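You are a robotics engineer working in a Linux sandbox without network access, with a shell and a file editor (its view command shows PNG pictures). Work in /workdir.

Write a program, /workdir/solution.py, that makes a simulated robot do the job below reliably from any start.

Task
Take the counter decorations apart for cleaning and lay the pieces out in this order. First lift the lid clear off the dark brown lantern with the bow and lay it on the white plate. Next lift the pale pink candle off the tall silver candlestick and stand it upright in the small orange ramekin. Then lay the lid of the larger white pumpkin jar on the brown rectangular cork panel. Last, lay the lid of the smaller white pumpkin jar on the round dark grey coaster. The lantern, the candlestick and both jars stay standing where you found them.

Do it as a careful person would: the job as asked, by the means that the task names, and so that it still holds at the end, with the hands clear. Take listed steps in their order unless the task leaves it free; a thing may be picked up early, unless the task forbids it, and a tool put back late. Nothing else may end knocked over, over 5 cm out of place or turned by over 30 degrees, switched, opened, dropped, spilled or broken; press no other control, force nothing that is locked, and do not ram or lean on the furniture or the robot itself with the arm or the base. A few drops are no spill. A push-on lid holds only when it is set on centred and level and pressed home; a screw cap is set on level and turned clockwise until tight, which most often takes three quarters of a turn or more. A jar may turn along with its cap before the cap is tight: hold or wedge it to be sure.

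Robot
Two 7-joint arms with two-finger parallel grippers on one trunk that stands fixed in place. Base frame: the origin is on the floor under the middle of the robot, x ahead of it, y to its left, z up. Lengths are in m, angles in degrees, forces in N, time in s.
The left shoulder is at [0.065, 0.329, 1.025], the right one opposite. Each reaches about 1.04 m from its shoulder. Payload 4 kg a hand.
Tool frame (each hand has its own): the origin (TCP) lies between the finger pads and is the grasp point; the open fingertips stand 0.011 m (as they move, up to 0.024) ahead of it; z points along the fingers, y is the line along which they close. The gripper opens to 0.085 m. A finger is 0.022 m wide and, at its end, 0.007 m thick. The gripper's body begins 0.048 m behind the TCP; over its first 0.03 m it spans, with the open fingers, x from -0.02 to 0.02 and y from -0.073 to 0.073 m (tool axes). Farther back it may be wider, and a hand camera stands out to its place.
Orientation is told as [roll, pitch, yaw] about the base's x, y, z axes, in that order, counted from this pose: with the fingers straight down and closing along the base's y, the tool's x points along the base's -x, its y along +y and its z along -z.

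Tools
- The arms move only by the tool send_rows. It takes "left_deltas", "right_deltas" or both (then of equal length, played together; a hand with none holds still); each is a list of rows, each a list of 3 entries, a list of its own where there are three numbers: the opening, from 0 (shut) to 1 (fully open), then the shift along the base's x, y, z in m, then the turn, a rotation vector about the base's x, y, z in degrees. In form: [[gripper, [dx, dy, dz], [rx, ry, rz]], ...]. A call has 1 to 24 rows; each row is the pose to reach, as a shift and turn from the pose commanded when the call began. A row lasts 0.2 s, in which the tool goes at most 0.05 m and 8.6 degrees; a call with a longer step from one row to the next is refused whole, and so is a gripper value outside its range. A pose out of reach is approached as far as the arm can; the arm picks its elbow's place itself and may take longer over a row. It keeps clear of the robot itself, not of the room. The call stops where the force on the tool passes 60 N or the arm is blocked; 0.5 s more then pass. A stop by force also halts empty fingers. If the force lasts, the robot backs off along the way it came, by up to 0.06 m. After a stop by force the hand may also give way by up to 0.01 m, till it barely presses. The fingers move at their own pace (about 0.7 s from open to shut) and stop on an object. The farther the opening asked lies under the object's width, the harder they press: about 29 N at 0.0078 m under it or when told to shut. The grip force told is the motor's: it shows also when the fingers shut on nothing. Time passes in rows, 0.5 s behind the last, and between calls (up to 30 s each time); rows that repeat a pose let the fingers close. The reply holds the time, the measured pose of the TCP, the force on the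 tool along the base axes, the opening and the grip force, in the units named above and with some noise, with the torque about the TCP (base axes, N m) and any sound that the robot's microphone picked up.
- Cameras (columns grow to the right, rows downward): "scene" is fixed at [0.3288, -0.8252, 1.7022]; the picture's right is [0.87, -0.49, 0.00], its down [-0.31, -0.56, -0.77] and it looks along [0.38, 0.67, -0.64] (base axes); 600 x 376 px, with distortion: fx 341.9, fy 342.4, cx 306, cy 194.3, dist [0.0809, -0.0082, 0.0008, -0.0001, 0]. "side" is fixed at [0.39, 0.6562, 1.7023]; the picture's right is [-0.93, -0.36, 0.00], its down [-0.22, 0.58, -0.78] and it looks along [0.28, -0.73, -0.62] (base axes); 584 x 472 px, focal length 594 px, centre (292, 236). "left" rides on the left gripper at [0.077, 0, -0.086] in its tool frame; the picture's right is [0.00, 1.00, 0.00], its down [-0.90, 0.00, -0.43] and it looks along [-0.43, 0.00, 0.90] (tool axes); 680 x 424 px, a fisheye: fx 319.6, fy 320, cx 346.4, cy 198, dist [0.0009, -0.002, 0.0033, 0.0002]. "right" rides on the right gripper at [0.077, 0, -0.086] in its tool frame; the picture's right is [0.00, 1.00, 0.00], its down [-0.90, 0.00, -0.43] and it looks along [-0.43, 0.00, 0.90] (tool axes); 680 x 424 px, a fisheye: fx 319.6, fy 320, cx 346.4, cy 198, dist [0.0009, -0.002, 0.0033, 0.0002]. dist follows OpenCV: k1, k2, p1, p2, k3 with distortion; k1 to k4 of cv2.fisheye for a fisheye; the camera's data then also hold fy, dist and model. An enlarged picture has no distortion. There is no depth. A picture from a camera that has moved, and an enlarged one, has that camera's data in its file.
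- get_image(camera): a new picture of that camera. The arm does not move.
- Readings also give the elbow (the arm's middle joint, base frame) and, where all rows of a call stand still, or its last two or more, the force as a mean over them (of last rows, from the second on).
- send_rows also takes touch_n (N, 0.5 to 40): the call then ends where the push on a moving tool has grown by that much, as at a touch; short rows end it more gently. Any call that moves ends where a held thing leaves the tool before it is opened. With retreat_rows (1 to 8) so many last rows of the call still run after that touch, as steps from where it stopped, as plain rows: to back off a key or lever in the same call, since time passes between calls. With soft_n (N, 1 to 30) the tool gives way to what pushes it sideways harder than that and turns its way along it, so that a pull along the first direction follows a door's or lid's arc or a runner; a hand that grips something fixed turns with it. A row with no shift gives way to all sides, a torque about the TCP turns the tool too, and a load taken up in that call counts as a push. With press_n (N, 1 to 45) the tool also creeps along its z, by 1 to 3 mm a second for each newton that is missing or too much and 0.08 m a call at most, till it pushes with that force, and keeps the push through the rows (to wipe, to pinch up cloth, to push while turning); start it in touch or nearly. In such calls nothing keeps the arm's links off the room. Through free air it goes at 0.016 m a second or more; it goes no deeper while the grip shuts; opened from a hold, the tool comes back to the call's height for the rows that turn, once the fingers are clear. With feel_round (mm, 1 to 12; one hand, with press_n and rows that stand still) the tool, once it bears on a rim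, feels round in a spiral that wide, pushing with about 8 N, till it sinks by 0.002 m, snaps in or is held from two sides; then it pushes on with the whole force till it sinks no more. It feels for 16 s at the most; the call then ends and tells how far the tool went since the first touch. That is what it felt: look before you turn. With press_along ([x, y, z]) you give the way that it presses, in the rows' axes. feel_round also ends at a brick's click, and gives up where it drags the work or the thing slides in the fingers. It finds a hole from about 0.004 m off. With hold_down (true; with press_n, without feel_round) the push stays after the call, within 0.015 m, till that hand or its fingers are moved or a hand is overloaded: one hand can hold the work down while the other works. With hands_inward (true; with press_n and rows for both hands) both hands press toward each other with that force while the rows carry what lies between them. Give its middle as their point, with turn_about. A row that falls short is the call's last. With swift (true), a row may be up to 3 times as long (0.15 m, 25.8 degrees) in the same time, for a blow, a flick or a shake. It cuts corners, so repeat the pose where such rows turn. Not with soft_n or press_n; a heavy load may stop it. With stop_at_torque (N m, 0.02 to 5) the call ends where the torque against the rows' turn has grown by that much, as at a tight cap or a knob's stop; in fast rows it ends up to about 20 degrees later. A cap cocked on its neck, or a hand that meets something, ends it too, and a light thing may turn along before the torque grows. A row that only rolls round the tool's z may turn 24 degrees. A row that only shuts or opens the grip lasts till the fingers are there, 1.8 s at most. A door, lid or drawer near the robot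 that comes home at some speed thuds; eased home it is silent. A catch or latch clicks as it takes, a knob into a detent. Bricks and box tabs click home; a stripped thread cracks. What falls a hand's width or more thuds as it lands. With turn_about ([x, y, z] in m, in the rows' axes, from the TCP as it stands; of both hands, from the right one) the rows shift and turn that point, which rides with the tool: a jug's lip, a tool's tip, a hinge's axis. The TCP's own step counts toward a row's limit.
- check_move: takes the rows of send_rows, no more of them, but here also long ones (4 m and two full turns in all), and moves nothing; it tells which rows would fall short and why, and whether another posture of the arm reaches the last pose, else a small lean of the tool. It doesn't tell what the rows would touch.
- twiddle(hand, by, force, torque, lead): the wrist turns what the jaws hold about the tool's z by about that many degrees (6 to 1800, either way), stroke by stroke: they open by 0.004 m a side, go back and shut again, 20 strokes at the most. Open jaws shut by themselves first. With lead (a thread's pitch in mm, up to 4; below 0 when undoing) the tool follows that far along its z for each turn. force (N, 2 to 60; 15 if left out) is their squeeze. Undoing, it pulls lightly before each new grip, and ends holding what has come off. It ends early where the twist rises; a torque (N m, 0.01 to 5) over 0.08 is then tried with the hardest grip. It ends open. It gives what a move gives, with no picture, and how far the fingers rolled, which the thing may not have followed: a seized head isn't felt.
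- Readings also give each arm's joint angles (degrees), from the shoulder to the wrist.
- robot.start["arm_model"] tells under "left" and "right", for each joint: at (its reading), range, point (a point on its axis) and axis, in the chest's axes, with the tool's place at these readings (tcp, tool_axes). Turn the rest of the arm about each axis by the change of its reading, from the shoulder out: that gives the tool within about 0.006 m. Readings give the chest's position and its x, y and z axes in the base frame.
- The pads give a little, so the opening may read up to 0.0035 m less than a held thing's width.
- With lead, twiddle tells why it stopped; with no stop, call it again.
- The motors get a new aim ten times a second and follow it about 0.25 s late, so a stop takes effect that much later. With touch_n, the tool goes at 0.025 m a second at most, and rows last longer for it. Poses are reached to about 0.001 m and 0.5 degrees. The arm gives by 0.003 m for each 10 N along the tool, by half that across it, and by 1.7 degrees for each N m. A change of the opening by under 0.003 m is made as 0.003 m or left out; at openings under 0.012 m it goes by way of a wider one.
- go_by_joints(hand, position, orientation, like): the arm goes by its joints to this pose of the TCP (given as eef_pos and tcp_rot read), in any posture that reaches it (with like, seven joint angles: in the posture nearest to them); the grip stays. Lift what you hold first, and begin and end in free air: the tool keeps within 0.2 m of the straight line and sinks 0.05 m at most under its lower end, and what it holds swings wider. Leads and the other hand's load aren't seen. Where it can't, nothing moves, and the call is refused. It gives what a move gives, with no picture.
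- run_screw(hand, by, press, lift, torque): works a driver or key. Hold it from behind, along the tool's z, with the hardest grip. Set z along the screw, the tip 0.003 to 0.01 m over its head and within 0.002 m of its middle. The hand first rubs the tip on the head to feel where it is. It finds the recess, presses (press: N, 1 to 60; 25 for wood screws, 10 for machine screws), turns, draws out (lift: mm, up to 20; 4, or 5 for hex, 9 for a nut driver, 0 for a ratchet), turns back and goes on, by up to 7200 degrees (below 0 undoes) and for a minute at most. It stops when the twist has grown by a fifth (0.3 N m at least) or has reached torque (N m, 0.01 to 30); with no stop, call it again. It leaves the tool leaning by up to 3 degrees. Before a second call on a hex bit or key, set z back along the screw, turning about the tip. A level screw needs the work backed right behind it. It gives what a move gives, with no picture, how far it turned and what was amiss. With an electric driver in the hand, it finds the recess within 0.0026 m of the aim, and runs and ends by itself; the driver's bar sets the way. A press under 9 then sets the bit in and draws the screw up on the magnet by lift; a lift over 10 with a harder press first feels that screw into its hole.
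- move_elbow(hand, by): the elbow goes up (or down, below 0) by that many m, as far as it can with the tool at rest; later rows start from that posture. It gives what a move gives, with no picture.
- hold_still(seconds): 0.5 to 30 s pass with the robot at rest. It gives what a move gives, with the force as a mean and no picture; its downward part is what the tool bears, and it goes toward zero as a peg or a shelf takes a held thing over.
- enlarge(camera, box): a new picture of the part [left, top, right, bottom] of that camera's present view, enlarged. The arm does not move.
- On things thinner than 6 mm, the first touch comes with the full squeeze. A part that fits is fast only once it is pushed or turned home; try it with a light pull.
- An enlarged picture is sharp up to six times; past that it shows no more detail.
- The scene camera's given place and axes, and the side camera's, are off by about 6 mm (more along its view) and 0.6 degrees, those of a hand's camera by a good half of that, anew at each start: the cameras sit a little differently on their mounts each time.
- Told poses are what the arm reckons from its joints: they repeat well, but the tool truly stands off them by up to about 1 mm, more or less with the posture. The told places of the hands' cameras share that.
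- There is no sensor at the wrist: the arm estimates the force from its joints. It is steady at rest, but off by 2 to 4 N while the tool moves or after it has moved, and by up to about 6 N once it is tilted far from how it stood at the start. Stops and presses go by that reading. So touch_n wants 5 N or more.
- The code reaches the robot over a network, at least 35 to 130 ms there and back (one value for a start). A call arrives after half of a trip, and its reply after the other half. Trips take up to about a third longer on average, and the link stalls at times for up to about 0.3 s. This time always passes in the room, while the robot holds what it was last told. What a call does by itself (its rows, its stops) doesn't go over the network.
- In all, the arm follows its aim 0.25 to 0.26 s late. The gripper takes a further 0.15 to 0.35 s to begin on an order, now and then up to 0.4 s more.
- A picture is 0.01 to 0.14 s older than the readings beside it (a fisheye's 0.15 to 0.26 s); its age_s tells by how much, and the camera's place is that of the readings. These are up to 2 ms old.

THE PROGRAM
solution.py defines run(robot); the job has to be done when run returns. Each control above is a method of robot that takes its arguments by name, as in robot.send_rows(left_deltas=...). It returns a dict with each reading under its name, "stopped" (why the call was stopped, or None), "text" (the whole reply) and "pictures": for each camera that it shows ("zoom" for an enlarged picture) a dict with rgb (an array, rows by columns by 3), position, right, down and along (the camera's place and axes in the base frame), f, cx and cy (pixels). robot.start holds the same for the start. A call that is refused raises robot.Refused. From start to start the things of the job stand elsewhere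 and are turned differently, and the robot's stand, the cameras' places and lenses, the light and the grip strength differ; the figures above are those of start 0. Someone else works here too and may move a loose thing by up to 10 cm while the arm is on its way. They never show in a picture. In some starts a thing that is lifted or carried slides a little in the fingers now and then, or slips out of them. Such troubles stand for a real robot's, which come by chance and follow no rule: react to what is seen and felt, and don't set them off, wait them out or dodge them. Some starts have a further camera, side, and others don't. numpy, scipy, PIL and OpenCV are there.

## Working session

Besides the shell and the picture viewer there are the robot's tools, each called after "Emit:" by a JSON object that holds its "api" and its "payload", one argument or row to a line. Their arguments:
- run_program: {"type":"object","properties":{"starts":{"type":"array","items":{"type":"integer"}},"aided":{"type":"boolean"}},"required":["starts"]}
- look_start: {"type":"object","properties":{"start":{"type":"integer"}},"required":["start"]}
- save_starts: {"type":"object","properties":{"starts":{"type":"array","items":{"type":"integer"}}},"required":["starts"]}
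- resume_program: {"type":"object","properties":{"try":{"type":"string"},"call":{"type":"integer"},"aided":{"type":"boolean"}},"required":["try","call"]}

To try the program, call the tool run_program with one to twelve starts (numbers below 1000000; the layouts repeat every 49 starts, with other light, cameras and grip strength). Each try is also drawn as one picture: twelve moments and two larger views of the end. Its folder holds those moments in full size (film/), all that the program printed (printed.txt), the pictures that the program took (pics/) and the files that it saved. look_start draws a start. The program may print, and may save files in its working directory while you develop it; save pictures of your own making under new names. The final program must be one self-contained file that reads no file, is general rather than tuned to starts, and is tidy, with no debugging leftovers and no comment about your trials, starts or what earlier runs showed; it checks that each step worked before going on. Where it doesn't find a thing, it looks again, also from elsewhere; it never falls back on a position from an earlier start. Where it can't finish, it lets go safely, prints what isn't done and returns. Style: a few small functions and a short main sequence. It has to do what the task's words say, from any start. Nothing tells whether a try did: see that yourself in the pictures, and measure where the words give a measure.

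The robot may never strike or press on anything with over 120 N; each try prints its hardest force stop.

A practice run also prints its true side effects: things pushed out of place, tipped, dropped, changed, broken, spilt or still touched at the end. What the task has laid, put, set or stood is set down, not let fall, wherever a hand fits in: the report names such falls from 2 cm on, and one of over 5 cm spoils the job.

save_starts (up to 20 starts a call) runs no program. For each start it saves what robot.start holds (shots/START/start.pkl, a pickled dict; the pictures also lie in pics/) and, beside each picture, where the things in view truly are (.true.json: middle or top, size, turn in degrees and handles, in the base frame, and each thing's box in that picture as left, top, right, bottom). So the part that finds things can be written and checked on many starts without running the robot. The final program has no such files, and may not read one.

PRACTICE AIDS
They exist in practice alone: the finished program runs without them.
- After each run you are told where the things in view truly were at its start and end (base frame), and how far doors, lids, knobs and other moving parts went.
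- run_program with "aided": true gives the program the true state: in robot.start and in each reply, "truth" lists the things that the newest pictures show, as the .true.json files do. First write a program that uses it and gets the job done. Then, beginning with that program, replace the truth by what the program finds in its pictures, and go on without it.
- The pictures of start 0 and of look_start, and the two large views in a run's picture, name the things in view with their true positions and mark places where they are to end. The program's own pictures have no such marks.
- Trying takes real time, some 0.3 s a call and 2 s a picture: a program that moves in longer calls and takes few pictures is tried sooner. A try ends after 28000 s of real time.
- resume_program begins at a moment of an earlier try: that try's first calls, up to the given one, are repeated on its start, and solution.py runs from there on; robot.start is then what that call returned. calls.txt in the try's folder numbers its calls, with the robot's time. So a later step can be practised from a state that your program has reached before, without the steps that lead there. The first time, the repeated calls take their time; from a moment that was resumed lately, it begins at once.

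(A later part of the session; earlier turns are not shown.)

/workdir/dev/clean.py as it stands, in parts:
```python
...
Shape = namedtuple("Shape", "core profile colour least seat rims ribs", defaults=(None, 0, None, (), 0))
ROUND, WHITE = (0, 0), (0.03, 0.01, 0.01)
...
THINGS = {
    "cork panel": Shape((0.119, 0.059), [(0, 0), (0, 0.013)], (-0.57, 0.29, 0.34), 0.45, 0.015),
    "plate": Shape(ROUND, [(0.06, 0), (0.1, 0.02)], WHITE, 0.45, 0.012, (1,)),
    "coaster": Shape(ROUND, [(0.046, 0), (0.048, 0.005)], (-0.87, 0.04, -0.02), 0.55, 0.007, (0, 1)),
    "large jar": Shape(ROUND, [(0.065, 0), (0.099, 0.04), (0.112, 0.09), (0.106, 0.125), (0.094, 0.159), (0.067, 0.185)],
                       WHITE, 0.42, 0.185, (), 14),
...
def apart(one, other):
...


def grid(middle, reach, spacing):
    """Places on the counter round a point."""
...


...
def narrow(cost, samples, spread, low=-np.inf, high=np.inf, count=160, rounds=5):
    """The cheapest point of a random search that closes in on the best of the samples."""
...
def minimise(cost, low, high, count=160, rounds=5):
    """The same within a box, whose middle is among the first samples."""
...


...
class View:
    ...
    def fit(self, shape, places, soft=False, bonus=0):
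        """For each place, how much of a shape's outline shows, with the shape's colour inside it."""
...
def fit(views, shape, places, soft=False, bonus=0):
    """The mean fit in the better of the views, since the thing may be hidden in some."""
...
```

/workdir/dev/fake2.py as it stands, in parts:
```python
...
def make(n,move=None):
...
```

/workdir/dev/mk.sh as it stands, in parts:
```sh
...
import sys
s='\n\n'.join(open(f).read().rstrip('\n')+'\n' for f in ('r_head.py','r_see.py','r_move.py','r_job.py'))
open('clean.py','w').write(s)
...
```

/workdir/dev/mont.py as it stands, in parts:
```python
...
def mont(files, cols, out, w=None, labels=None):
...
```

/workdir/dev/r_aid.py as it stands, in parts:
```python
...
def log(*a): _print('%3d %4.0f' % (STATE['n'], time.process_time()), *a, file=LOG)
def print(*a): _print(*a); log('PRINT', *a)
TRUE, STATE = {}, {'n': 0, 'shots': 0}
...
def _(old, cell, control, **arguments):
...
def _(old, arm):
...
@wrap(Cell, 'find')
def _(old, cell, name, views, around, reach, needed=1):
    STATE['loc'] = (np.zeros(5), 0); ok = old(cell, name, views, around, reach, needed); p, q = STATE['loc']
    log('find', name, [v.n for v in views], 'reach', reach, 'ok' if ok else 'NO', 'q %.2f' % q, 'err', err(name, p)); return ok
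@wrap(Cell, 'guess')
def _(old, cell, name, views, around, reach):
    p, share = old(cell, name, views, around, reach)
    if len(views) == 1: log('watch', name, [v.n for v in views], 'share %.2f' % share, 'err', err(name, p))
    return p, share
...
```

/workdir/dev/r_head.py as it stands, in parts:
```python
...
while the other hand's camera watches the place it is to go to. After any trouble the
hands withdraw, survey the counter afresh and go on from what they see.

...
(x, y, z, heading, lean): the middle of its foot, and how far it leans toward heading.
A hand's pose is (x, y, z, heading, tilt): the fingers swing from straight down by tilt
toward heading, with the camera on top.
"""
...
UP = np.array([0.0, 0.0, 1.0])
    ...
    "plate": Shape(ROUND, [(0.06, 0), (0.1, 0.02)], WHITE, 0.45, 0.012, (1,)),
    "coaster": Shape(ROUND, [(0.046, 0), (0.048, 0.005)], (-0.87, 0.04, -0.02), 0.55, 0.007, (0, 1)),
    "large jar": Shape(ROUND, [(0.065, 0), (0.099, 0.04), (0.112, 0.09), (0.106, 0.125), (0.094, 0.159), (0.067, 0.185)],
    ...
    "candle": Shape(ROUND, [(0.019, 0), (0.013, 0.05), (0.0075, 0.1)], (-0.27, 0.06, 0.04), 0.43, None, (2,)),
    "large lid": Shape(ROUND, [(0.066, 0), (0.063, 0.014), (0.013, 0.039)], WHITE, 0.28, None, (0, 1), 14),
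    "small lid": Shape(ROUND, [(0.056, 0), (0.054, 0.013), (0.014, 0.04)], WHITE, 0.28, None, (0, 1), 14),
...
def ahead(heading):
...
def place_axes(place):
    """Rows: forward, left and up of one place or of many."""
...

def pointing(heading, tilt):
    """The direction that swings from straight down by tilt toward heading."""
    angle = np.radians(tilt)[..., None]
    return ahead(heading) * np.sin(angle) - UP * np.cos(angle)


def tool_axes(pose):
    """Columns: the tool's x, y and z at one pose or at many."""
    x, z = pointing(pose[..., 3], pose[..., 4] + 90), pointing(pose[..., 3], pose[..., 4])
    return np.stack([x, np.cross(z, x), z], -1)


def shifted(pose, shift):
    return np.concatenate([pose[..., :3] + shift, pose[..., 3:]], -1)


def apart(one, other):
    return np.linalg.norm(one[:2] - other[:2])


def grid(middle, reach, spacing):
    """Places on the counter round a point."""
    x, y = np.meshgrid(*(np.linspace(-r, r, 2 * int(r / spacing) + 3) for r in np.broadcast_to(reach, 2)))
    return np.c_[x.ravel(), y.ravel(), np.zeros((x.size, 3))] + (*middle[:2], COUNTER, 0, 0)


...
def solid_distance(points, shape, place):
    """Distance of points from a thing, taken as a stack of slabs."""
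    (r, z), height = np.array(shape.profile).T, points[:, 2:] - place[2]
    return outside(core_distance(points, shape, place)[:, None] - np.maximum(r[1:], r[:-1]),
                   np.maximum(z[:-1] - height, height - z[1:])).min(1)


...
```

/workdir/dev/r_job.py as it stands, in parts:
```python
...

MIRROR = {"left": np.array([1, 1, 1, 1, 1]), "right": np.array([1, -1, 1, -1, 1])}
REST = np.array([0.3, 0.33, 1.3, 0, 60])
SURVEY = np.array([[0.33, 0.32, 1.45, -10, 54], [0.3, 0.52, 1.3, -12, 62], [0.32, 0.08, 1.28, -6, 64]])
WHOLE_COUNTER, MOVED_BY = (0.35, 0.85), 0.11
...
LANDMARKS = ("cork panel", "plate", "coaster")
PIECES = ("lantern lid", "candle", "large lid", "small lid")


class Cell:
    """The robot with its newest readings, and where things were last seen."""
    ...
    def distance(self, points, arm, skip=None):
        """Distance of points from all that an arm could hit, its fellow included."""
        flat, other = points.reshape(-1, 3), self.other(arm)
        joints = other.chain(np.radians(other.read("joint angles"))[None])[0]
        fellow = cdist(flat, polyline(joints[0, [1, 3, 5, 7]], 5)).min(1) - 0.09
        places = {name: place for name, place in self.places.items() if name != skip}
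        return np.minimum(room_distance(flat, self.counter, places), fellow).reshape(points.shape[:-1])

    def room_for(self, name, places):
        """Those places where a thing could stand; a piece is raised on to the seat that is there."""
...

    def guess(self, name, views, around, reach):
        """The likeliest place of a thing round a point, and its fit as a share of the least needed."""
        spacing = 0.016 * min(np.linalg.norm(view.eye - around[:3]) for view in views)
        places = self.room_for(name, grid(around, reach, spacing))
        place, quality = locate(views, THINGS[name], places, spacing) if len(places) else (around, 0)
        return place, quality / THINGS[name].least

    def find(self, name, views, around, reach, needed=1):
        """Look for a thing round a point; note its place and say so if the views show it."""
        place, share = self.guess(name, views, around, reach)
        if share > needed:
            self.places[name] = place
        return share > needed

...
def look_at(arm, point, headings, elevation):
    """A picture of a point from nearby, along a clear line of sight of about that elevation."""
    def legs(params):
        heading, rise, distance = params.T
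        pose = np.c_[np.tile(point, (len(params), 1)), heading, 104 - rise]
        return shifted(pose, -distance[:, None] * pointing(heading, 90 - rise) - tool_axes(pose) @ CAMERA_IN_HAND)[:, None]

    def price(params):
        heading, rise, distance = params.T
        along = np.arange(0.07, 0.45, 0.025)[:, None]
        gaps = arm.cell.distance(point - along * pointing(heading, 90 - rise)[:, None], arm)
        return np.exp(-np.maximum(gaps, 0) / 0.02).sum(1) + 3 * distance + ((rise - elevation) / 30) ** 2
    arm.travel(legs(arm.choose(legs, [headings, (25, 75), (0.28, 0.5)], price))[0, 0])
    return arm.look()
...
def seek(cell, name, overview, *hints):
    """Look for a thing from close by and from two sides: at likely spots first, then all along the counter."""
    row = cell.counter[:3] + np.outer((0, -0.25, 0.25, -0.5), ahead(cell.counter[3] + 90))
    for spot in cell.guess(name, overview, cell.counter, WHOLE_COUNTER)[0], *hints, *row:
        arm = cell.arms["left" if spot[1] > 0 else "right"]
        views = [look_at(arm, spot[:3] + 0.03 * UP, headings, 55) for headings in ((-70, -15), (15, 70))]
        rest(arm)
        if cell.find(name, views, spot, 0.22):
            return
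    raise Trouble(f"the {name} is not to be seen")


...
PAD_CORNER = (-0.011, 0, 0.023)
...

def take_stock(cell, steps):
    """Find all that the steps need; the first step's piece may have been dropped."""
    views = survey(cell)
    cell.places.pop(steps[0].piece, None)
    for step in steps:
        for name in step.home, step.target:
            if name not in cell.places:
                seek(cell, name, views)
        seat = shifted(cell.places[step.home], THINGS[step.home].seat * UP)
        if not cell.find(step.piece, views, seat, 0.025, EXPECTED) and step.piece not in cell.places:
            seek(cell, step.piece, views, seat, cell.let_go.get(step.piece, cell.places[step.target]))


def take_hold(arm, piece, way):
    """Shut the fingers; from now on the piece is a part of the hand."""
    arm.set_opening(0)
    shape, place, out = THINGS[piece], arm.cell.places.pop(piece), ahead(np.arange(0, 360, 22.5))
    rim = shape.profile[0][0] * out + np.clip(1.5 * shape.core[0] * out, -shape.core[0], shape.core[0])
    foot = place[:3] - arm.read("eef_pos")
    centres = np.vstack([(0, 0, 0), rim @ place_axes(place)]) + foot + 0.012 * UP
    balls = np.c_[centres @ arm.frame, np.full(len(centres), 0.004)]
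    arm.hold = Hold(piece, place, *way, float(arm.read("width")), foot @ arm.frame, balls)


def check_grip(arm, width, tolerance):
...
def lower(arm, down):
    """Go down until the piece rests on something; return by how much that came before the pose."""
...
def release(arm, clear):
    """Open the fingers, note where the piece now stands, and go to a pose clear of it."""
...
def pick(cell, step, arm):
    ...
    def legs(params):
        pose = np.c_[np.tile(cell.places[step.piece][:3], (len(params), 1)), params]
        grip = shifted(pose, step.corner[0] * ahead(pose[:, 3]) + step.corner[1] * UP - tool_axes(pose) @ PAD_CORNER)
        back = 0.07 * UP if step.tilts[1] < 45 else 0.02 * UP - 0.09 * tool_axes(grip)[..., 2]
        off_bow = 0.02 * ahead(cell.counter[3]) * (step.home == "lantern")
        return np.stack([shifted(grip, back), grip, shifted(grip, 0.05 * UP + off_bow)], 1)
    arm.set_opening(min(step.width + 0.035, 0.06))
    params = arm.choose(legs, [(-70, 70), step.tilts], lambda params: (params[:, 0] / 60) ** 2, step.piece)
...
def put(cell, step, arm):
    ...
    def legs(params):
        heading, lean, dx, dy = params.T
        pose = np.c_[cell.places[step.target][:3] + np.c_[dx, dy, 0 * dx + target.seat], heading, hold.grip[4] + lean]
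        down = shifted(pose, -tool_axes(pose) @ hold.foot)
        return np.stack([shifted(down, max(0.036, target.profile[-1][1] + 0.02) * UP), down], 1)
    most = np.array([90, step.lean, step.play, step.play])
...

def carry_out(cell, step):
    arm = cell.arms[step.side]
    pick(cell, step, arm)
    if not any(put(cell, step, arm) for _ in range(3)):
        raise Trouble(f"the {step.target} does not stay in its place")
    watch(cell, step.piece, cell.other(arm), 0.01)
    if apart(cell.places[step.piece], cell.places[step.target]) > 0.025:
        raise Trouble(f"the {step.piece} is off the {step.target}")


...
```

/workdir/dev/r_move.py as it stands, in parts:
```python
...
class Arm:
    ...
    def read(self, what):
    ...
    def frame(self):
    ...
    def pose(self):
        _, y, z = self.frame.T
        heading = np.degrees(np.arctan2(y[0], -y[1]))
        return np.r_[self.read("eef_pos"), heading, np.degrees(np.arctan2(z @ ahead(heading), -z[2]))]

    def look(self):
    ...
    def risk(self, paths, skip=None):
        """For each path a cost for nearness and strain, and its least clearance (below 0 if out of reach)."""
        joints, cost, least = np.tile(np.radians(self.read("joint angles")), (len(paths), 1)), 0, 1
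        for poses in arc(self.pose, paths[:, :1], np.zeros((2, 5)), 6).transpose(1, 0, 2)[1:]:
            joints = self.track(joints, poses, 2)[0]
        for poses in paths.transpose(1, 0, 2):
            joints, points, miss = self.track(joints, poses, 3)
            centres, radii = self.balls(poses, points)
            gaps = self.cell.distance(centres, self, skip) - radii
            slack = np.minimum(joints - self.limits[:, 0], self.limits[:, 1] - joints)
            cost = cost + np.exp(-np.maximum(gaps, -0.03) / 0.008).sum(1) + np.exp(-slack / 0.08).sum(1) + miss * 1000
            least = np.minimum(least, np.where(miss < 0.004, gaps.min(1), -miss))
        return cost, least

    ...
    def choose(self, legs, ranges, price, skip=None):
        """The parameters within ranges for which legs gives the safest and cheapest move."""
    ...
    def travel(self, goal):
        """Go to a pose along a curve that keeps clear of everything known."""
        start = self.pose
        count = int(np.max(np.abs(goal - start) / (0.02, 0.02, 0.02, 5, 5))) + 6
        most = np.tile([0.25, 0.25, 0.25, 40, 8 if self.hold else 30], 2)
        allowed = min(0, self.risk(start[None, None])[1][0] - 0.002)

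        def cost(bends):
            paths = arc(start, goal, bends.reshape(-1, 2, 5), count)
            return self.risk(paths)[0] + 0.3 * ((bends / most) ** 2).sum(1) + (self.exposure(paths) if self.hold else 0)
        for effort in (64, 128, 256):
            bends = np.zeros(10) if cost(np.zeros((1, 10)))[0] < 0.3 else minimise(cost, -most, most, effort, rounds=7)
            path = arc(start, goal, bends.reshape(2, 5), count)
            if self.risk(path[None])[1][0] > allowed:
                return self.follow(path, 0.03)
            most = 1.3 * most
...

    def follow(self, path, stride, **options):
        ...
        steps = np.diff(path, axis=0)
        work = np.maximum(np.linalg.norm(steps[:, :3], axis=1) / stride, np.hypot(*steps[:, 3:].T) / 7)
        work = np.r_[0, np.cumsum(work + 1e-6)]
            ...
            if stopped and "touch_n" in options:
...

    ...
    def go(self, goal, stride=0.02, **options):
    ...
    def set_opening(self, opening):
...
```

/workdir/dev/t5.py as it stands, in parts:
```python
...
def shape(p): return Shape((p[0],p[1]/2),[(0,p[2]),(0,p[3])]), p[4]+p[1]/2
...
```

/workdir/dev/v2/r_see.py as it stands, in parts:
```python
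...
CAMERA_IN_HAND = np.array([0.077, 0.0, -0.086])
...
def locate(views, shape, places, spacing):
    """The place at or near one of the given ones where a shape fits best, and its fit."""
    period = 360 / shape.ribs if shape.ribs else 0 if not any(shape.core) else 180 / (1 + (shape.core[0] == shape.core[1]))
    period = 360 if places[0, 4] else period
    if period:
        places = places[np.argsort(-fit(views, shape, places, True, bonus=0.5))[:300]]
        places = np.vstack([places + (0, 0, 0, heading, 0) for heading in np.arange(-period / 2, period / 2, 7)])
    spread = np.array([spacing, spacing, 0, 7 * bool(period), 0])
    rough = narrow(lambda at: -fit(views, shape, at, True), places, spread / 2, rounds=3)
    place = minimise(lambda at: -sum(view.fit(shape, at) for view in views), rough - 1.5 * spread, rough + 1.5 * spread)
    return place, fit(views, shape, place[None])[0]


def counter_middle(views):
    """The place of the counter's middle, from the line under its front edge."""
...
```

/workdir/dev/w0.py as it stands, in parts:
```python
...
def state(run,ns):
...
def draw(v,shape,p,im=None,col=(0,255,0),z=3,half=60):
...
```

View /workdir/dev/o.png

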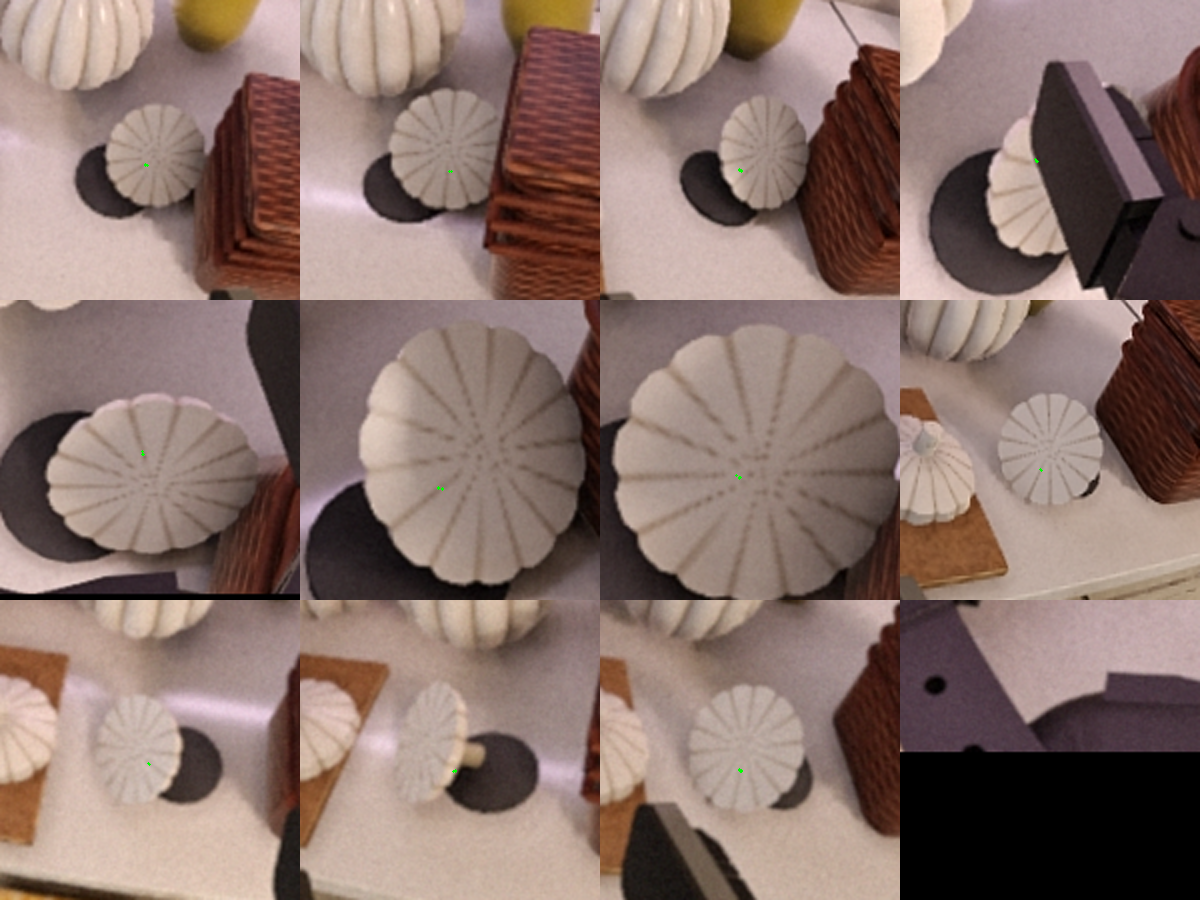

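```bash
cd /workdir/dev && mkdir -p v3 && cp r_*.py clean.py v3/ && cat > w24.py <<'E'
from w0 import *
def loc(views,shape,around,reach,spacing):
    out=[]
    for h in range(0,360,30):
        places=grid(around,reach,spacing)+(0,0,0.047,h,132)
        spread=np.array([spacing,spacing,0.006,15,7])
        rough=narrow(lambda at:-fit(views,shape,at,True),places,spread/2,rounds=3)
        p=minimise(lambda at:-sum(v.fit(shape,at) for v in views),rough-1.5*spread,rough+1.5*spread)
        out.append((fit(views,shape,p[None])[0],p))
    return sorted(out,key=lambda o:-o[0])
base=THINGS['small lid']
V={'plain':base._replace(ribs=0),
 'rim':Shape(ROUND,[(0.056,0),(0.054,0.013)],(-0.1,.02,.04),0.3,None,(0,),0),
 'spokes':Shape(ROUND,[(0.025,-0.001),(0.056,0),(0.054,0.013)],(-0.1,.02,.04),0.3,None,(1,),11)}
ims=[]
for run,ns in (('034_start30',range(17,23)),('034_start30',(27,28)),('029_start27',(23,24,25,26,27,28)),('025_start53',None)):
    if ns is None: continue
    cell,views,T,S=state(run,ns); t=T['small lid']; print(run,list(ns),[s['cam'] for s in S],t)
    for k,sh in V.items():
        t0=time.time(); o=loc(views,sh,t,0.2,0.01)
        far=[q for q,p in o if apart(p,t)>0.05]
        print(' ',k,'%.2f'%o[0][0],o[0][1],'2nd %.2f'%o[1][0],o[1][1],'far %.2f'%(far[0] if far else 0),'%.1fs'%(time.time()-t0))
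        ims.append(draw(views[-1],sh,o[0][1],z=2,half=75))
mont(ims,3,'/workdir/dev/o.png')
E
python3 w24.py
```

```text
034_start30 [17, 18, 19, 20, 21, 22] ['left', 'left', 'left', 'right', 'right', 'right'] [  0.702  -0.456   0.869 -28.    139.      0.943]
  plain 0.61 [  0.685  -0.455   0.968 360.291 138.446] 2nd 0.60 [  0.684  -0.455   0.967   0.298 140.166] far 0.48 5.4s
  rim 0.76 [  0.527  -0.6     0.953 180.742 120.108] 2nd 0.67 [  0.686  -0.455   0.966  -6.097 139.801] far 0.76 2.6s
  spokes 0.52 [  0.527  -0.614   0.952 180.273 119.922] 2nd 0.46 [  0.684  -0.454   0.967   4.605 141.65 ] far 0.52 6.1s
034_start30 [27, 28] ['right', 'right'] [  0.702  -0.456   0.869 -28.    139.      0.943]
  plain 0.60 [  0.681  -0.456   0.97   -1.287 139.714] 2nd 0.57 [  0.683  -0.457   0.967 357.343 140.818] far 0.33 1.7s
  rim 0.70 [  0.682  -0.455   0.968  -0.154 140.04 ] 2nd 0.68 [  0.683  -0.456   0.967 357.987 140.656] far 0.32 0.9s
  spokes 0.49 [  0.681  -0.455   0.969   0.873 137.372] 2nd 0.47 [  0.682  -0.455   0.968   2.183 140.496] far 0.25 2.0s
029_start27 [23, 24, 25, 26, 27, 28] ['left', 'left', 'left', 'right', 'right', 'right'] [  0.618  -0.38    0.875 -80.    127.      0.946]
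  plain 0.43 [  0.612  -0.204   0.948   3.681 153.846] 2nd 0.43 [  0.609  -0.208   0.949 277.983 149.548] far 0.43 5.0s
  rim 0.55 [  0.635  -0.406   0.963 130.24  116.324] 2nd 0.54 [  0.714  -0.197   0.956 178.944 136.202] far 0.54 2.4s
  spokes 0.54 [  0.52   -0.559   0.961 181.472 121.792] 2nd 0.39 [  0.604  -0.356   0.971 -41.461 133.226] far 0.54 6.1s
```

View /workdir/dev/o.png

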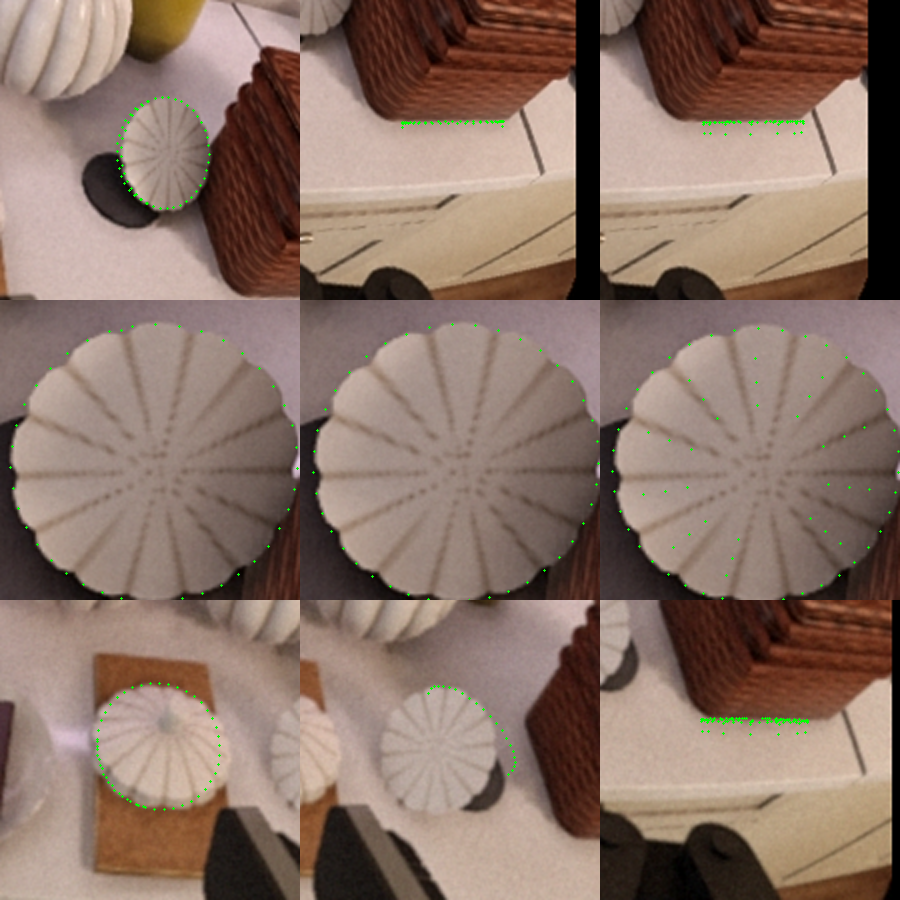

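```bash
cd /workdir/dev && python3 - <<'P'
import re
def sub(f,a,b,n=1):
    s=open(f).read(); assert s.count(a)==n,(f,a,s.count(a)); open(f,'w').write(s.replace(a,b))
H,S,M,J='r_head.py','r_see.py','r_move.py','r_job.py'
sub(H,'''A hand's pose is (x, y, z, heading, tilt): the fingers swing from straight down by tilt
toward heading, with the camera on top.''','''A hand's pose is (x, y, z, heading, tilt, bank): the fingers swing from straight down by
tilt toward heading, with the camera on top, and the hand banks about that heading.''')
sub(H,'(-0.87, 0.04, -0.02), 0.55','(-1.1, 0.04, -0.02), 0.5')
sub(H,'''def pointing(heading, tilt):
    """The direction that swings from straight down by tilt toward heading."""
    angle = np.radians(tilt)[..., None]
    return ahead(heading) * np.sin(angle) - UP * np.cos(angle)


def tool_axes(pose):
    """Columns: the tool's x, y and z at one pose or at many."""
    x, z = pointing(pose[..., 3], pose[..., 4] + 90), pointing(pose[..., 3], pose[..., 4])
    return np.stack([x, np.cross(z, x), z], -1)


def shifted(pose, shift):
    return np.concatenate([pose[..., :3] + shift, pose[..., 3:]], -1)
''','''def tool_axes(pose):
    """Columns: the tool's x, y and z at one pose or at many."""
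    turns = Rotation.from_euler("ZXY", pose[..., [3, 5, 4]].reshape(-1, 3) * (1, 1, -1), degrees=True)
    return turns.as_matrix().reshape(*pose.shape[:-1], 3, 3) * (1, -1, -1)


def shifted(pose, shift):
    return np.concatenate([pose[..., :3] + shift, pose[..., 3:]], -1)


def backed(pose, distance):
    return shifted(pose, -distance * tool_axes(pose)[..., 2])


def bringing(spot, point, heading, tilt, bank=0):
    """The poses at these angles that bring a spot, given in the tool's axes, to a point."""
    pose = np.stack(np.broadcast_arrays(*point.T, heading, tilt, bank), -1)
    return shifted(pose, -tool_axes(pose) @ spot)
''')
sub(H,'''    (r, z), height = np.array(shape.profile).T, points[:, 2:] - place[2]
''','''    (r, z), height = np.array(shape.profile).T, (points - place[:3]) @ place_axes(place)[2:].T
''')
sub(M,'''        _, y, z = self.frame.T
        heading = np.degrees(np.arctan2(y[0], -y[1]))
        return np.r_[self.read("eef_pos"), heading, np.degrees(np.arctan2(z @ ahead(heading), -z[2]))]
''','''        heading, bank, pitch = Rotation.from_matrix(self.frame * (1, -1, -1)).as_euler("ZXY", degrees=True)
        return np.r_[self.read("eef_pos"), heading, -pitch, bank]
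''')
sub(M,'np.zeros((2, 5)), 6)','np.zeros((2, 6)), 6)')
sub(M,'(0.02, 0.02, 0.02, 5, 5))) + 6','(0.02, 0.02, 0.02, 5, 5, 5))) + 6')
sub(M,'8 if self.hold else 30], 2)','8 if self.hold else 30, 2], 2)')
sub(M,'bends.reshape(-1, 2, 5)','bends.reshape(-1, 2, 6)')
sub(M,'np.zeros(10) if cost(np.zeros((1, 10)))','np.zeros(12) if cost(np.zeros((1, 12)))')
sub(M,'bends.reshape(2, 5)','bends.reshape(2, 6)')
sub(M,'np.hypot(*steps[:, 3:].T) / 7','np.abs(steps[:, 3:]).sum(1) / 8')
sub(J,'''MIRROR = {"left": np.array([1, 1, 1, 1, 1]), "right": np.array([1, -1, 1, -1, 1])}
REST = np.array([0.3, 0.33, 1.3, 0, 60])
SURVEY = np.array([[0.33, 0.32, 1.45, -10, 54], [0.3, 0.52, 1.3, -12, 62], [0.32, 0.08, 1.28, -6, 64]])''',
'''MIRROR = {"left": np.ones(6), "right": np.array([1, -1, 1, -1, 1, -1])}
REST = np.array([0.3, 0.33, 1.3, 0, 60, 0])
SURVEY = np.array([[0.33, 0.32, 1.45, -10, 54, 0], [0.3, 0.52, 1.3, -12, 62, 0], [0.32, 0.08, 1.28, -6, 64, 0]])''')
sub(J,'''    def legs(params):
        heading, rise, distance = params.T
        pose = np.c_[np.tile(point, (len(params), 1)), heading, 104 - rise]
        return shifted(pose, -distance[:, None] * pointing(heading, 90 - rise) - tool_axes(pose) @ CAMERA_IN_HAND)[:, None]

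    def price(params):
        heading, rise, distance = params.T
        along = np.arange(0.07, 0.45, 0.025)[:, None]
        gaps = arm.cell.distance(point - along * pointing(heading, 90 - rise)[:, None], arm)
        return np.exp(-np.maximum(gaps, 0) / 0.02).sum(1) + 3 * distance + ((rise - elevation) / 30) ** 2
''','''    def sight(params):
        rise = np.radians(params[:, 1:2])
        return UP * np.sin(rise) - ahead(params[:, 0]) * np.cos(rise)

    def legs(params):
        return bringing(CAMERA_IN_HAND, point + params[:, 2:] * sight(params), params[:, 0], 104 - params[:, 1])[:, None]

    def price(params):
        gaps = arm.cell.distance(point + np.arange(0.07, 0.45, 0.025)[:, None] * sight(params)[:, None], arm)
        return np.exp(-np.maximum(gaps, 0) / 0.02).sum(1) + 3 * params[:, 2] + ((params[:, 1] - elevation) / 30) ** 2
''')
sub(J,'''        pose = np.c_[np.tile(cell.places[step.piece][:3], (len(params), 1)), params]
        grip = shifted(pose, step.corner[0] * ahead(pose[:, 3]) + step.corner[1] * UP - tool_axes(pose) @ PAD_CORNER)
        back = 0.07 * UP if step.tilts[1] < 45 else 0.02 * UP - 0.09 * tool_axes(grip)[..., 2]
        off_bow = 0.02 * ahead(cell.counter[3]) * (step.home == "lantern")
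        return np.stack([shifted(grip, back), grip, shifted(grip, 0.05 * UP + off_bow)], 1)
''','''        corner = cell.places[step.piece][:3] + step.corner[0] * ahead(params[:, 0]) + step.corner[1] * UP
        grip = bringing(PAD_CORNER, corner, *params.T)
        entry = shifted(grip, 0.07 * UP) if step.tilts[1] < 45 else shifted(backed(grip, 0.09), 0.02 * UP)
        off_bow = 0.02 * ahead(cell.counter[3]) * (step.home == "lantern")
        return np.stack([entry, grip, shifted(grip, 0.05 * UP + off_bow)], 1)
''')
sub(J,'''        pose = np.c_[cell.places[step.target][:3] + np.c_[dx, dy, 0 * dx + target.seat], heading, hold.grip[4] + lean]
        down = shifted(pose, -tool_axes(pose) @ hold.foot)
''','''        down = bringing(hold.foot, cell.places[step.target][:3] + np.c_[dx, dy, 0 * dx + target.seat], heading, hold.grip[4] + lean)
''')
P
./mk.sh r_aid.py; cat fake2.py
```

```text
import sys,time; sys.path.insert(0,'/workdir/dev')
from fake import *
class V:
    def fit(s,shape,at): return np.ones(len(at))
def make(n,move=None):
    g={}; exec(open('/workdir/dev/clean.py').read(),g)
    g['Arm'].look=lambda arm:V()
    def find(cell,name,views,around,reach,needed=1):
        T=g['TRUE']
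        if name in T: cell.places[name]=np.r_[T[name][:4],0]
        return name in T
    def calibrate(cell,cams):
        T=g['TRUE']; L=T['lantern lid'][:2].copy(); cell.counter=np.r_[L[0]+.165,0,.915,0,0]
        for n,o in {'green vase': (.35, .03), 'storage jar': (.19, .205), 'yellow vase': (.31, -.73), 'basket': (.01, -.84), 'large jar': (.26, -.33), 'small jar': (.23, -.545), 'lantern': (0, 0), 'candlestick': (0, .17)}.items():
            T.setdefault(n,np.r_[L+o,.915,0,0,0])
    g['Cell'].guess=lambda cell,name,*a:(np.r_[g['TRUE'][name][:4],0],2)
    g['Cell'].find=find; g['calibrate']=calibrate
    exec(open('/workdir/dev/r_aid.py').read().replace("open('log.txt'","open('flog_%d.txt'"%n),g)
    r=Fake(g,n,move); old=g['lower']
    def lower(arm,down): r.floor=down[2]; return old(arm,down)
    g['lower']=lower
    return g,r
if __name__=='__main__':
    for n in map(int,sys.argv[1:]):
        t=time.time(); g,r=make(n); g['run'](r)
        gaps=[float(l.split('gap')[1]) for l in open('flog_%d.txt'%n) if 'gap' in l]
        print('== start',n,'%.0fs'%(time.time()-t),sorted(gaps)[:5],flush=True)
```

```bash
cd /workdir/dev && cat fake.py
```

```text
"""Kinematic stand-in for the robot, to test the planner offline."""
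import sys, pickle; sys.path.insert(0,'/workdir/dev')
import numpy as np
from tab import truth as tr
def load(files):
    g={}; exec(''.join(open('/workdir/dev/'+f).read() for f in files),g); return g
class Fake:
    class Refused(Exception): pass
    def __init__(s,g,n,move=None):
        s.g=g; s.start=pickle.load(open(f'/workdir/shots/{n}/start.pkl','rb')); s.T=tr(n)
        if move: move(s.T)
        s.start['truth']=[t for t in s.T.values() if 'size' in t]
        class C: robot=s
        s.arms={k:g['Arm'](C,k) for k in('left','right')}; s.r={k:v for k,v in s.start.items() if k.startswith(('left_','right_'))}; s.held=None
    def reply(s): return dict(s.r,stopped=None,text='',truth=[t for t in s.T.values() if 'size' in t],pictures={})
    def setq(s,side,q):
        Rot=s.g['Rotation']; P,A,R=s.arms[side].chain(q); s.r[side+'_joint angles']=np.degrees(q[0]); s.r[side+'_eef_pos']=P[0,7]
        s.r[side+'_tcp_rot']=Rot.from_matrix(R[0]@s.g['FINGERS_DOWN']).as_euler('xyz',degrees=True)
    def pose(s,p,R):
        h=np.degrees(np.arctan2(R[0,1],-R[1,1])); return np.r_[p,h,np.degrees(np.arctan2(R[:,2]@s.g['ahead'](h),-R[2,2]))][None]
    def go_by_joints(s,hand,position,orientation,like):
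        R=s.g['Rotation'].from_euler('xyz',orientation,degrees=True).as_matrix()@s.g['FINGERS_DOWN']
        s.setq(hand,s.arms[hand].track(np.radians([like]),s.pose(position,R),30)[0]); return s.reply()
    def send_rows(s,touch_n=None,**k):
        Rot=s.g['Rotation']; (side,rows),=k.items(); side=side[:-7]
        p=np.array(s.r[side+'_eef_pos']); R=Rot.from_euler('xyz',s.r[side+'_tcp_rot'],degrees=True).as_matrix()@s.g['FINGERS_DOWN']; q=np.radians([s.r[side+'_joint angles']])
        floor=getattr(s,'floor',0)
        if touch_n: n=len(rows); rows=[r for r in rows if p[2]+r[1][2]>floor] or rows[:1]; touch_n=len(rows)<n
        for g,d,t in rows:
            q=s.arms[side].track(q,s.pose(p+d,Rot.from_rotvec(t,degrees=True).as_matrix()@R),4)[0]
        s.setq(side,q); p2=s.r[side+'_eef_pos']
        if g>0: s.r[side+'_width']=g*0.085; s.held=s.held if s.held and s.held[0]!=side else None
        elif not s.held:
            n=min((n for n in s.T if n.endswith(('lid','candle')) and 'size' in s.T[n]),key=lambda n:np.linalg.norm(s.T[n]['centre']-p2))
            s.held=(side,n,(s.T[n]['centre']-p2)@R); s.r[side+'_width']=0.0417 if 'lantern' in n else 0.023
        if s.held and s.held[0]==side:
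            t=s.T[s.held[1]]; c=p2+s.arms[side].chain(q)[2][0]@s.held[2]; t['centre']=c; t['foot_top_z']=[c[2]-t['size'][2]/2,0]
        return dict(s.reply(),stopped='touch' if touch_n else None)
    def hold_still(s,seconds): return s.reply()
if __name__=='__main__':
    for n in map(int,sys.argv[1:]):
        g=load(['p_head.py','p_move.py','p_job0.py','p_aid.py']); g['SHOT']=lambda *a:None
        print('== start',n); g['run'](Fake(g,n))
```

```bash
cd /workdir/dev && python3 - <<'P'
def sub(f,a,b,n=1):
    s=open(f).read(); assert s.count(a)==n,(f,a,s.count(a)); open(f,'w').write(s.replace(a,b))
H,S,M,J='r_head.py','r_see.py','r_move.py','r_job.py'
sub(S,'''    period = 360 if places[0, 4] else period
    if period:
        places = places[np.argsort(-fit(views, shape, places, True, bonus=0.5))[:300]]
        places = np.vstack([places + (0, 0, 0, heading, 0) for heading in np.arange(-period / 2, period / 2, 7)])
    spread = np.array([spacing, spacing, 0, 7 * bool(period), 0])
''','''    spread = np.array([spacing, spacing, 0, 7 * bool(period), 0])
    if places[0, 4]:
        shape, spread[2:] = shape._replace(ribs=0), (0.006, 15, 7)
    elif period:
        places = places[np.argsort(-fit(views, shape, places, True, bonus=0.5))[:300]]
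        places = np.vstack([places + (0, 0, 0, heading, 0) for heading in np.arange(-period / 2, period / 2, 7)])
''')
sub(J,'''PIECES = ("lantern lid", "candle", "large lid", "small lid")
''','''PIECES = ("lantern lid", "candle", "large lid", "small lid")
UPRIGHT = [(0, 0, 0, 0, 0)]
PROPPED_ON_STEM = [(0, 0, 0.052, heading, 132) for heading in range(0, 360, 30)]
''')
sub(J,'''    def guess(self, name, views, around, reach):
''','''    def guess(self, name, views, around, reach, lies=UPRIGHT):
''')
sub(J,'''        place, quality = locate(views, THINGS[name], places, spacing) if len(places) else (around, 0)
''','''        found = [locate(views, THINGS[name], places + lie, spacing) for lie in lies if len(places)]
        place, quality = max(found, key=lambda result: result[1], default=(around, 0))
''')
sub(J,'''    def find(self, name, views, around, reach, needed=1):''','''    def find(self, name, views, around, reach, needed=1, lies=UPRIGHT):''')
sub(J,'''self.guess(name, views, around, reach)
''','''self.guess(name, views, around, reach, lies)
''')
sub(J,'''        if cell.find(name, views, spot, 0.22):
            return
''','''        if cell.find(name, views, spot, 0.22) or name in JAR_LIDS and cell.find(name, views, spot, 0.16, 1.5, PROPPED_ON_STEM):
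            return
''')
sub(J,'''PIECES = ("lantern lid", "candle", "large lid", "small lid")
''','''JAR_LIDS = ("large lid", "small lid")
PIECES = ("lantern lid", "candle", *JAR_LIDS)
''')
sub(J,'''    centres = np.vstack([(0, 0, 0), rim @ place_axes(place)]) + foot + 0.012 * UP
''','''    centres = (np.vstack([(0, 0, 0), rim]) + 0.012 * UP) @ place_axes(place) + foot
''')
sub(J,'''def carry_out(cell, step):
    arm = cell.arms[step.side]
''','''def turn_over(cell, step, arm):
    """Pinch the rim of a lid that has landed on its back, and lay it over on to its underside."""
    place, radius = cell.places[step.piece], THINGS[step.piece].profile[0][0]

    def pinch(params):
        side, (tilt, turn, slant) = np.sign(params[:, 0]), params[:, 1:].T
        heading, bank = (place[3] - 90 * side + turn + 180) % 360 - 180, side * (90 - place[4] + slant)
        grip = bringing((0, 0, radius + 0.005), place[:3] + 0.012 * place_axes(place)[2], heading, tilt, bank)
        return np.stack([backed(grip, 0.04), grip, shifted(grip, 0.03 * UP)], 1)

    def lay(params):
        turn, lean, dx, dy = params.T
        spot = cell.places[step.target][:3] + np.c_[dx, dy, THINGS[step.target].seat + radius * np.sin(np.radians(lean))]
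        down = bringing(arm.hold.foot, spot, turn - 90 * side, 0, side * (90 - lean))
        return np.stack([shifted(down, 0.04 * UP), down, backed(down, 0.04)], 1)
    arm.set_opening(0.045)
    params = arm.choose(pinch, [(-1, 1), (-75, 75), (-15, 15), (-5, 25)], lambda p: ((p[:, 2:] / 10) ** 2).sum(1), step.piece)
    side, way = np.sign(params[0, 0]), pinch(params)[0]
    arm.travel(way[0])
    arm.go(way[1], 0.008)
    take_hold(arm, step.piece, way)
    arm.go(way[2], 0.005)
    check_grip(arm, 0.023, 0.012)
    hover, down, clear = lay(arm.choose(lay, [(-60, 60), (15, 35), (-0.03, 0.03), (-0.03, 0.03)], lambda p: p[:, 1] / 3, step.target))[0]
    arm.travel(hover)
    lower(arm, down)
    release(arm, clear)


def carry_out(cell, step):
    arm = cell.arms[step.side]
''')
sub(J,'''    take_stock(cell, steps)
    while steps:
''','''    take_stock(cell, steps)
    if cell.places[steps[0].piece][4]:
        turn_over(cell, steps[0], cell.arms[steps[0].side])
        return
    while steps:
''')
sub('fake.py',"h=np.degrees(np.arctan2(R[0,1],-R[1,1])); return np.r_[p,h,np.degrees(np.arctan2(R[:,2]@s.g['ahead'](h),-R[2,2]))][None]","h,b,t=s.g['Rotation'].from_matrix(R*(1,-1,-1)).as_euler('ZXY',degrees=True); return np.r_[p,h,-t,b][None]")
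sub('fake2.py','reach,needed=1)','reach,needed=1,lies=None)')
sub('r_aid.py','''def _(old, cell, name, views, around, reach, needed=1):
    STATE['loc'] = (np.zeros(5), 0); ok = old(cell, name, views, around, reach, needed); p, q = STATE['loc']
''','''def _(old, cell, name, views, around, reach, *more):
    STATE['loc'] = (np.zeros(5), 0); ok = old(cell, name, views, around, reach, *more); p, q = STATE['loc']
    if len(more) > 1: log('  lie', p)
''')
sub('r_aid.py','''def _(old, cell, name, views, around, reach):
    p, share = old(cell, name, views, around, reach)
''','''def _(old, cell, name, views, around, reach, *more):
    p, share = old(cell, name, views, around, reach, *more); STATE['loc'] = (np.r_[p, 0, 0][:5], share * THINGS[name].least)
''')
P
./mk.sh r_aid.py; cat > fake3.py <<'E'
from fake2 import *
def trial(n,seed,piece):
    g,r=make(n); rng=np.random.default_rng(seed); cell=g['Cell'](r); steps=list(g['STEPS'])
    g['withdraw'](cell); g['take_stock'](cell,steps); P=cell.places; TH=g['THINGS']
    k=2 if piece=='large lid' else 3
    for st in steps[:k]: P[st.piece]=P[st.target]+(0,0,TH[st.target].seat,0,0)
    st=steps[k]; P.pop(piece)
    while True:
        p=np.r_[P[st.target][:2]+rng.normal(0,0.05,2)+(.015,0),.915,0,0]; p=cell.room_for(piece,p[None])
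        if not len(p): continue
        p=p[0]+(0,0,.052,rng.uniform(0,360),rng.uniform(125,139))
        rim=p[:3]+TH[piece].profile[0][0]*g['ahead'](np.arange(0,360,30))@g['place_axes'](p)+0.01*g['place_axes'](p)[2]
        if g['room_distance'](rim[rim[:,2]>.945],cell.counter,P).min()>0.002: break
    P[piece]=p
    t=[t for t in r.T.values() if g['NAMES'].get(t['name'])==piece][0]; t['centre']=p[:3].copy()
    try: g['turn_over'](cell,st,cell.arms['right']); g['withdraw'](cell); res='ok'
    except g['Trouble'] as e: res=str(e)
    L=[' '.join(l.split()[2:]) for l in open('flog_%d.txt'%n)]
    print(n,piece,p.round(2),res,'|',' | '.join(l.replace('choose right','').replace(piece,'').replace(st.target,'') for l in L if 'choose' in l),flush=True)
if __name__=='__main__':
    np.set_printoptions(suppress=True)
    a,b=map(int,sys.argv[1:3])
    for s in range(a,b): trial(s%20,s,'small lid' if s%3 else 'large lid')
E
(python3 fake3.py 0 10 > f3a.txt 2>&1 &  python3 fake3.py 10 20 > f3b.txt 2>&1; wait); cat f3a.txt f3b.txt | cut -c1-220
```

```text
0 large lid [  0.68  -0.29   0.98  14.75 125.23] there is no room for the right hand |   [ 0. 0. 0. 10.] gap 0.062
1 small lid [  0.69  -0.39   0.97  51.9  138.28] ok |   [ 0.775 29.448 1.867 8.217] gap 0.019 |   [12.545 20.734 0.009 0.017] gap 0.007
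2 small lid [  0.74  -0.37   0.97 293.12 126.29] there is no room for the right hand | 
3 large lid [  0.61  -0.22   0.98 172.46 127.24] ok |   [ 0.539 -18.344 0.068 -0.146] gap 0.063 |   [-40.478 15. -0.028 -0.012] gap 0.019
4 small lid [  0.58  -0.41   0.97 351.45 126.13] there is no room for the right hand |   [ 0. 0. 0. 10.] gap 0.068
5 small lid [  0.7   -0.38   0.97 323.16 136.82] there is no room for the right hand |   [ 0. 0. 0. 10.] gap 0.049
6 large lid [  0.65  -0.09   0.97 132.86 130.24] ok |   [ 0.717 45.327 0.976 1.678] gap 0.028 |   [60. 15. 0.014 -0.015] gap 0.018
7 small lid [  0.65  -0.37   0.97 279.25 128.15] ok |   [ 0.746 -67.09 -4.171 -0.704] gap 0.020 |   [36.079 15.694 -0.03 0.03 ] gap 0.012
8 small lid [  0.54  -0.42   0.97 114.74 136.04] ok |   [ 0.61 -3.203 0.043 0.058] gap 0.047 |   [42.339 15. -0.03 -0.005] gap 0.015
9 large lid [  0.64  -0.15   0.98 217.13 135.89] ok |   [ 0.839 14.094 -0.084 -0.07 ] gap 0.053 |   [50.872 15. 0.03 -0.008] gap 0.018
10 small lid [  0.63  -0.42   0.97 298.24 127.09] there is no room for the right hand |   [ 0. 0. 0. 10.] gap 0.004
11 small lid [  0.67  -0.35   0.97 216.54 125.4 ] ok |   [ 0.34 -9.879 0.073 -0.035] gap 0.052 |   [ 6.157 24.583 0.018 0.03 ] gap 0.014
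12 large lid [  0.59  -0.16   0.98  68.16 127.51] ok |   [ 0.851 38.553 3.913 4.429] gap 0.040 |   [55.845 15. -0.03 -0.029] gap 0.016
13 small lid [  0.82  -0.51   0.97 291.97 128.66] there is no room for the right hand | 
14 small lid [  0.69  -0.37   0.97 274.43 135.03] ok |   [ 0.061 -60.217 -2.319 1.843] gap 0.025 |   [17.126 18.524 -0.03 0.022] gap 0.012
15 large lid [  0.56  -0.26   0.98 205.78 127.05] ok |   [ 0.543 21.375 -0.027 -0.049] gap 0.070 |   [58.192 15. -0.03 -0.012] gap 0.018
16 small lid [  0.56  -0.45   0.97  33.87 129.87] ok |   [ 0.301 30.369 1.781 3.362] gap 0.037 |   [32.008 15.035 -0.029 0.022] gap 0.011
17 small lid [  0.64  -0.34   0.97 200.79 130.15] ok |   [0.178 4.003 0.066 0.227] gap 0.047 |   [43.011 15. -0.03 -0.028] gap 0.014
18 large lid [  0.57  -0.27   0.98 101.1  126.16] ok |   [ 1. 18.424 -0.053 0.079] gap 0.064 |   [56.687 15. -0.03 -0.001] gap 0.022
19 small lid [  0.54  -0.39   0.97  98.59 125.84] ok |   [ 0.835 15.234 -0.041 0.083] gap 0.043 |   [37.479 15. -0.03 -0.024] gap 0.015
```

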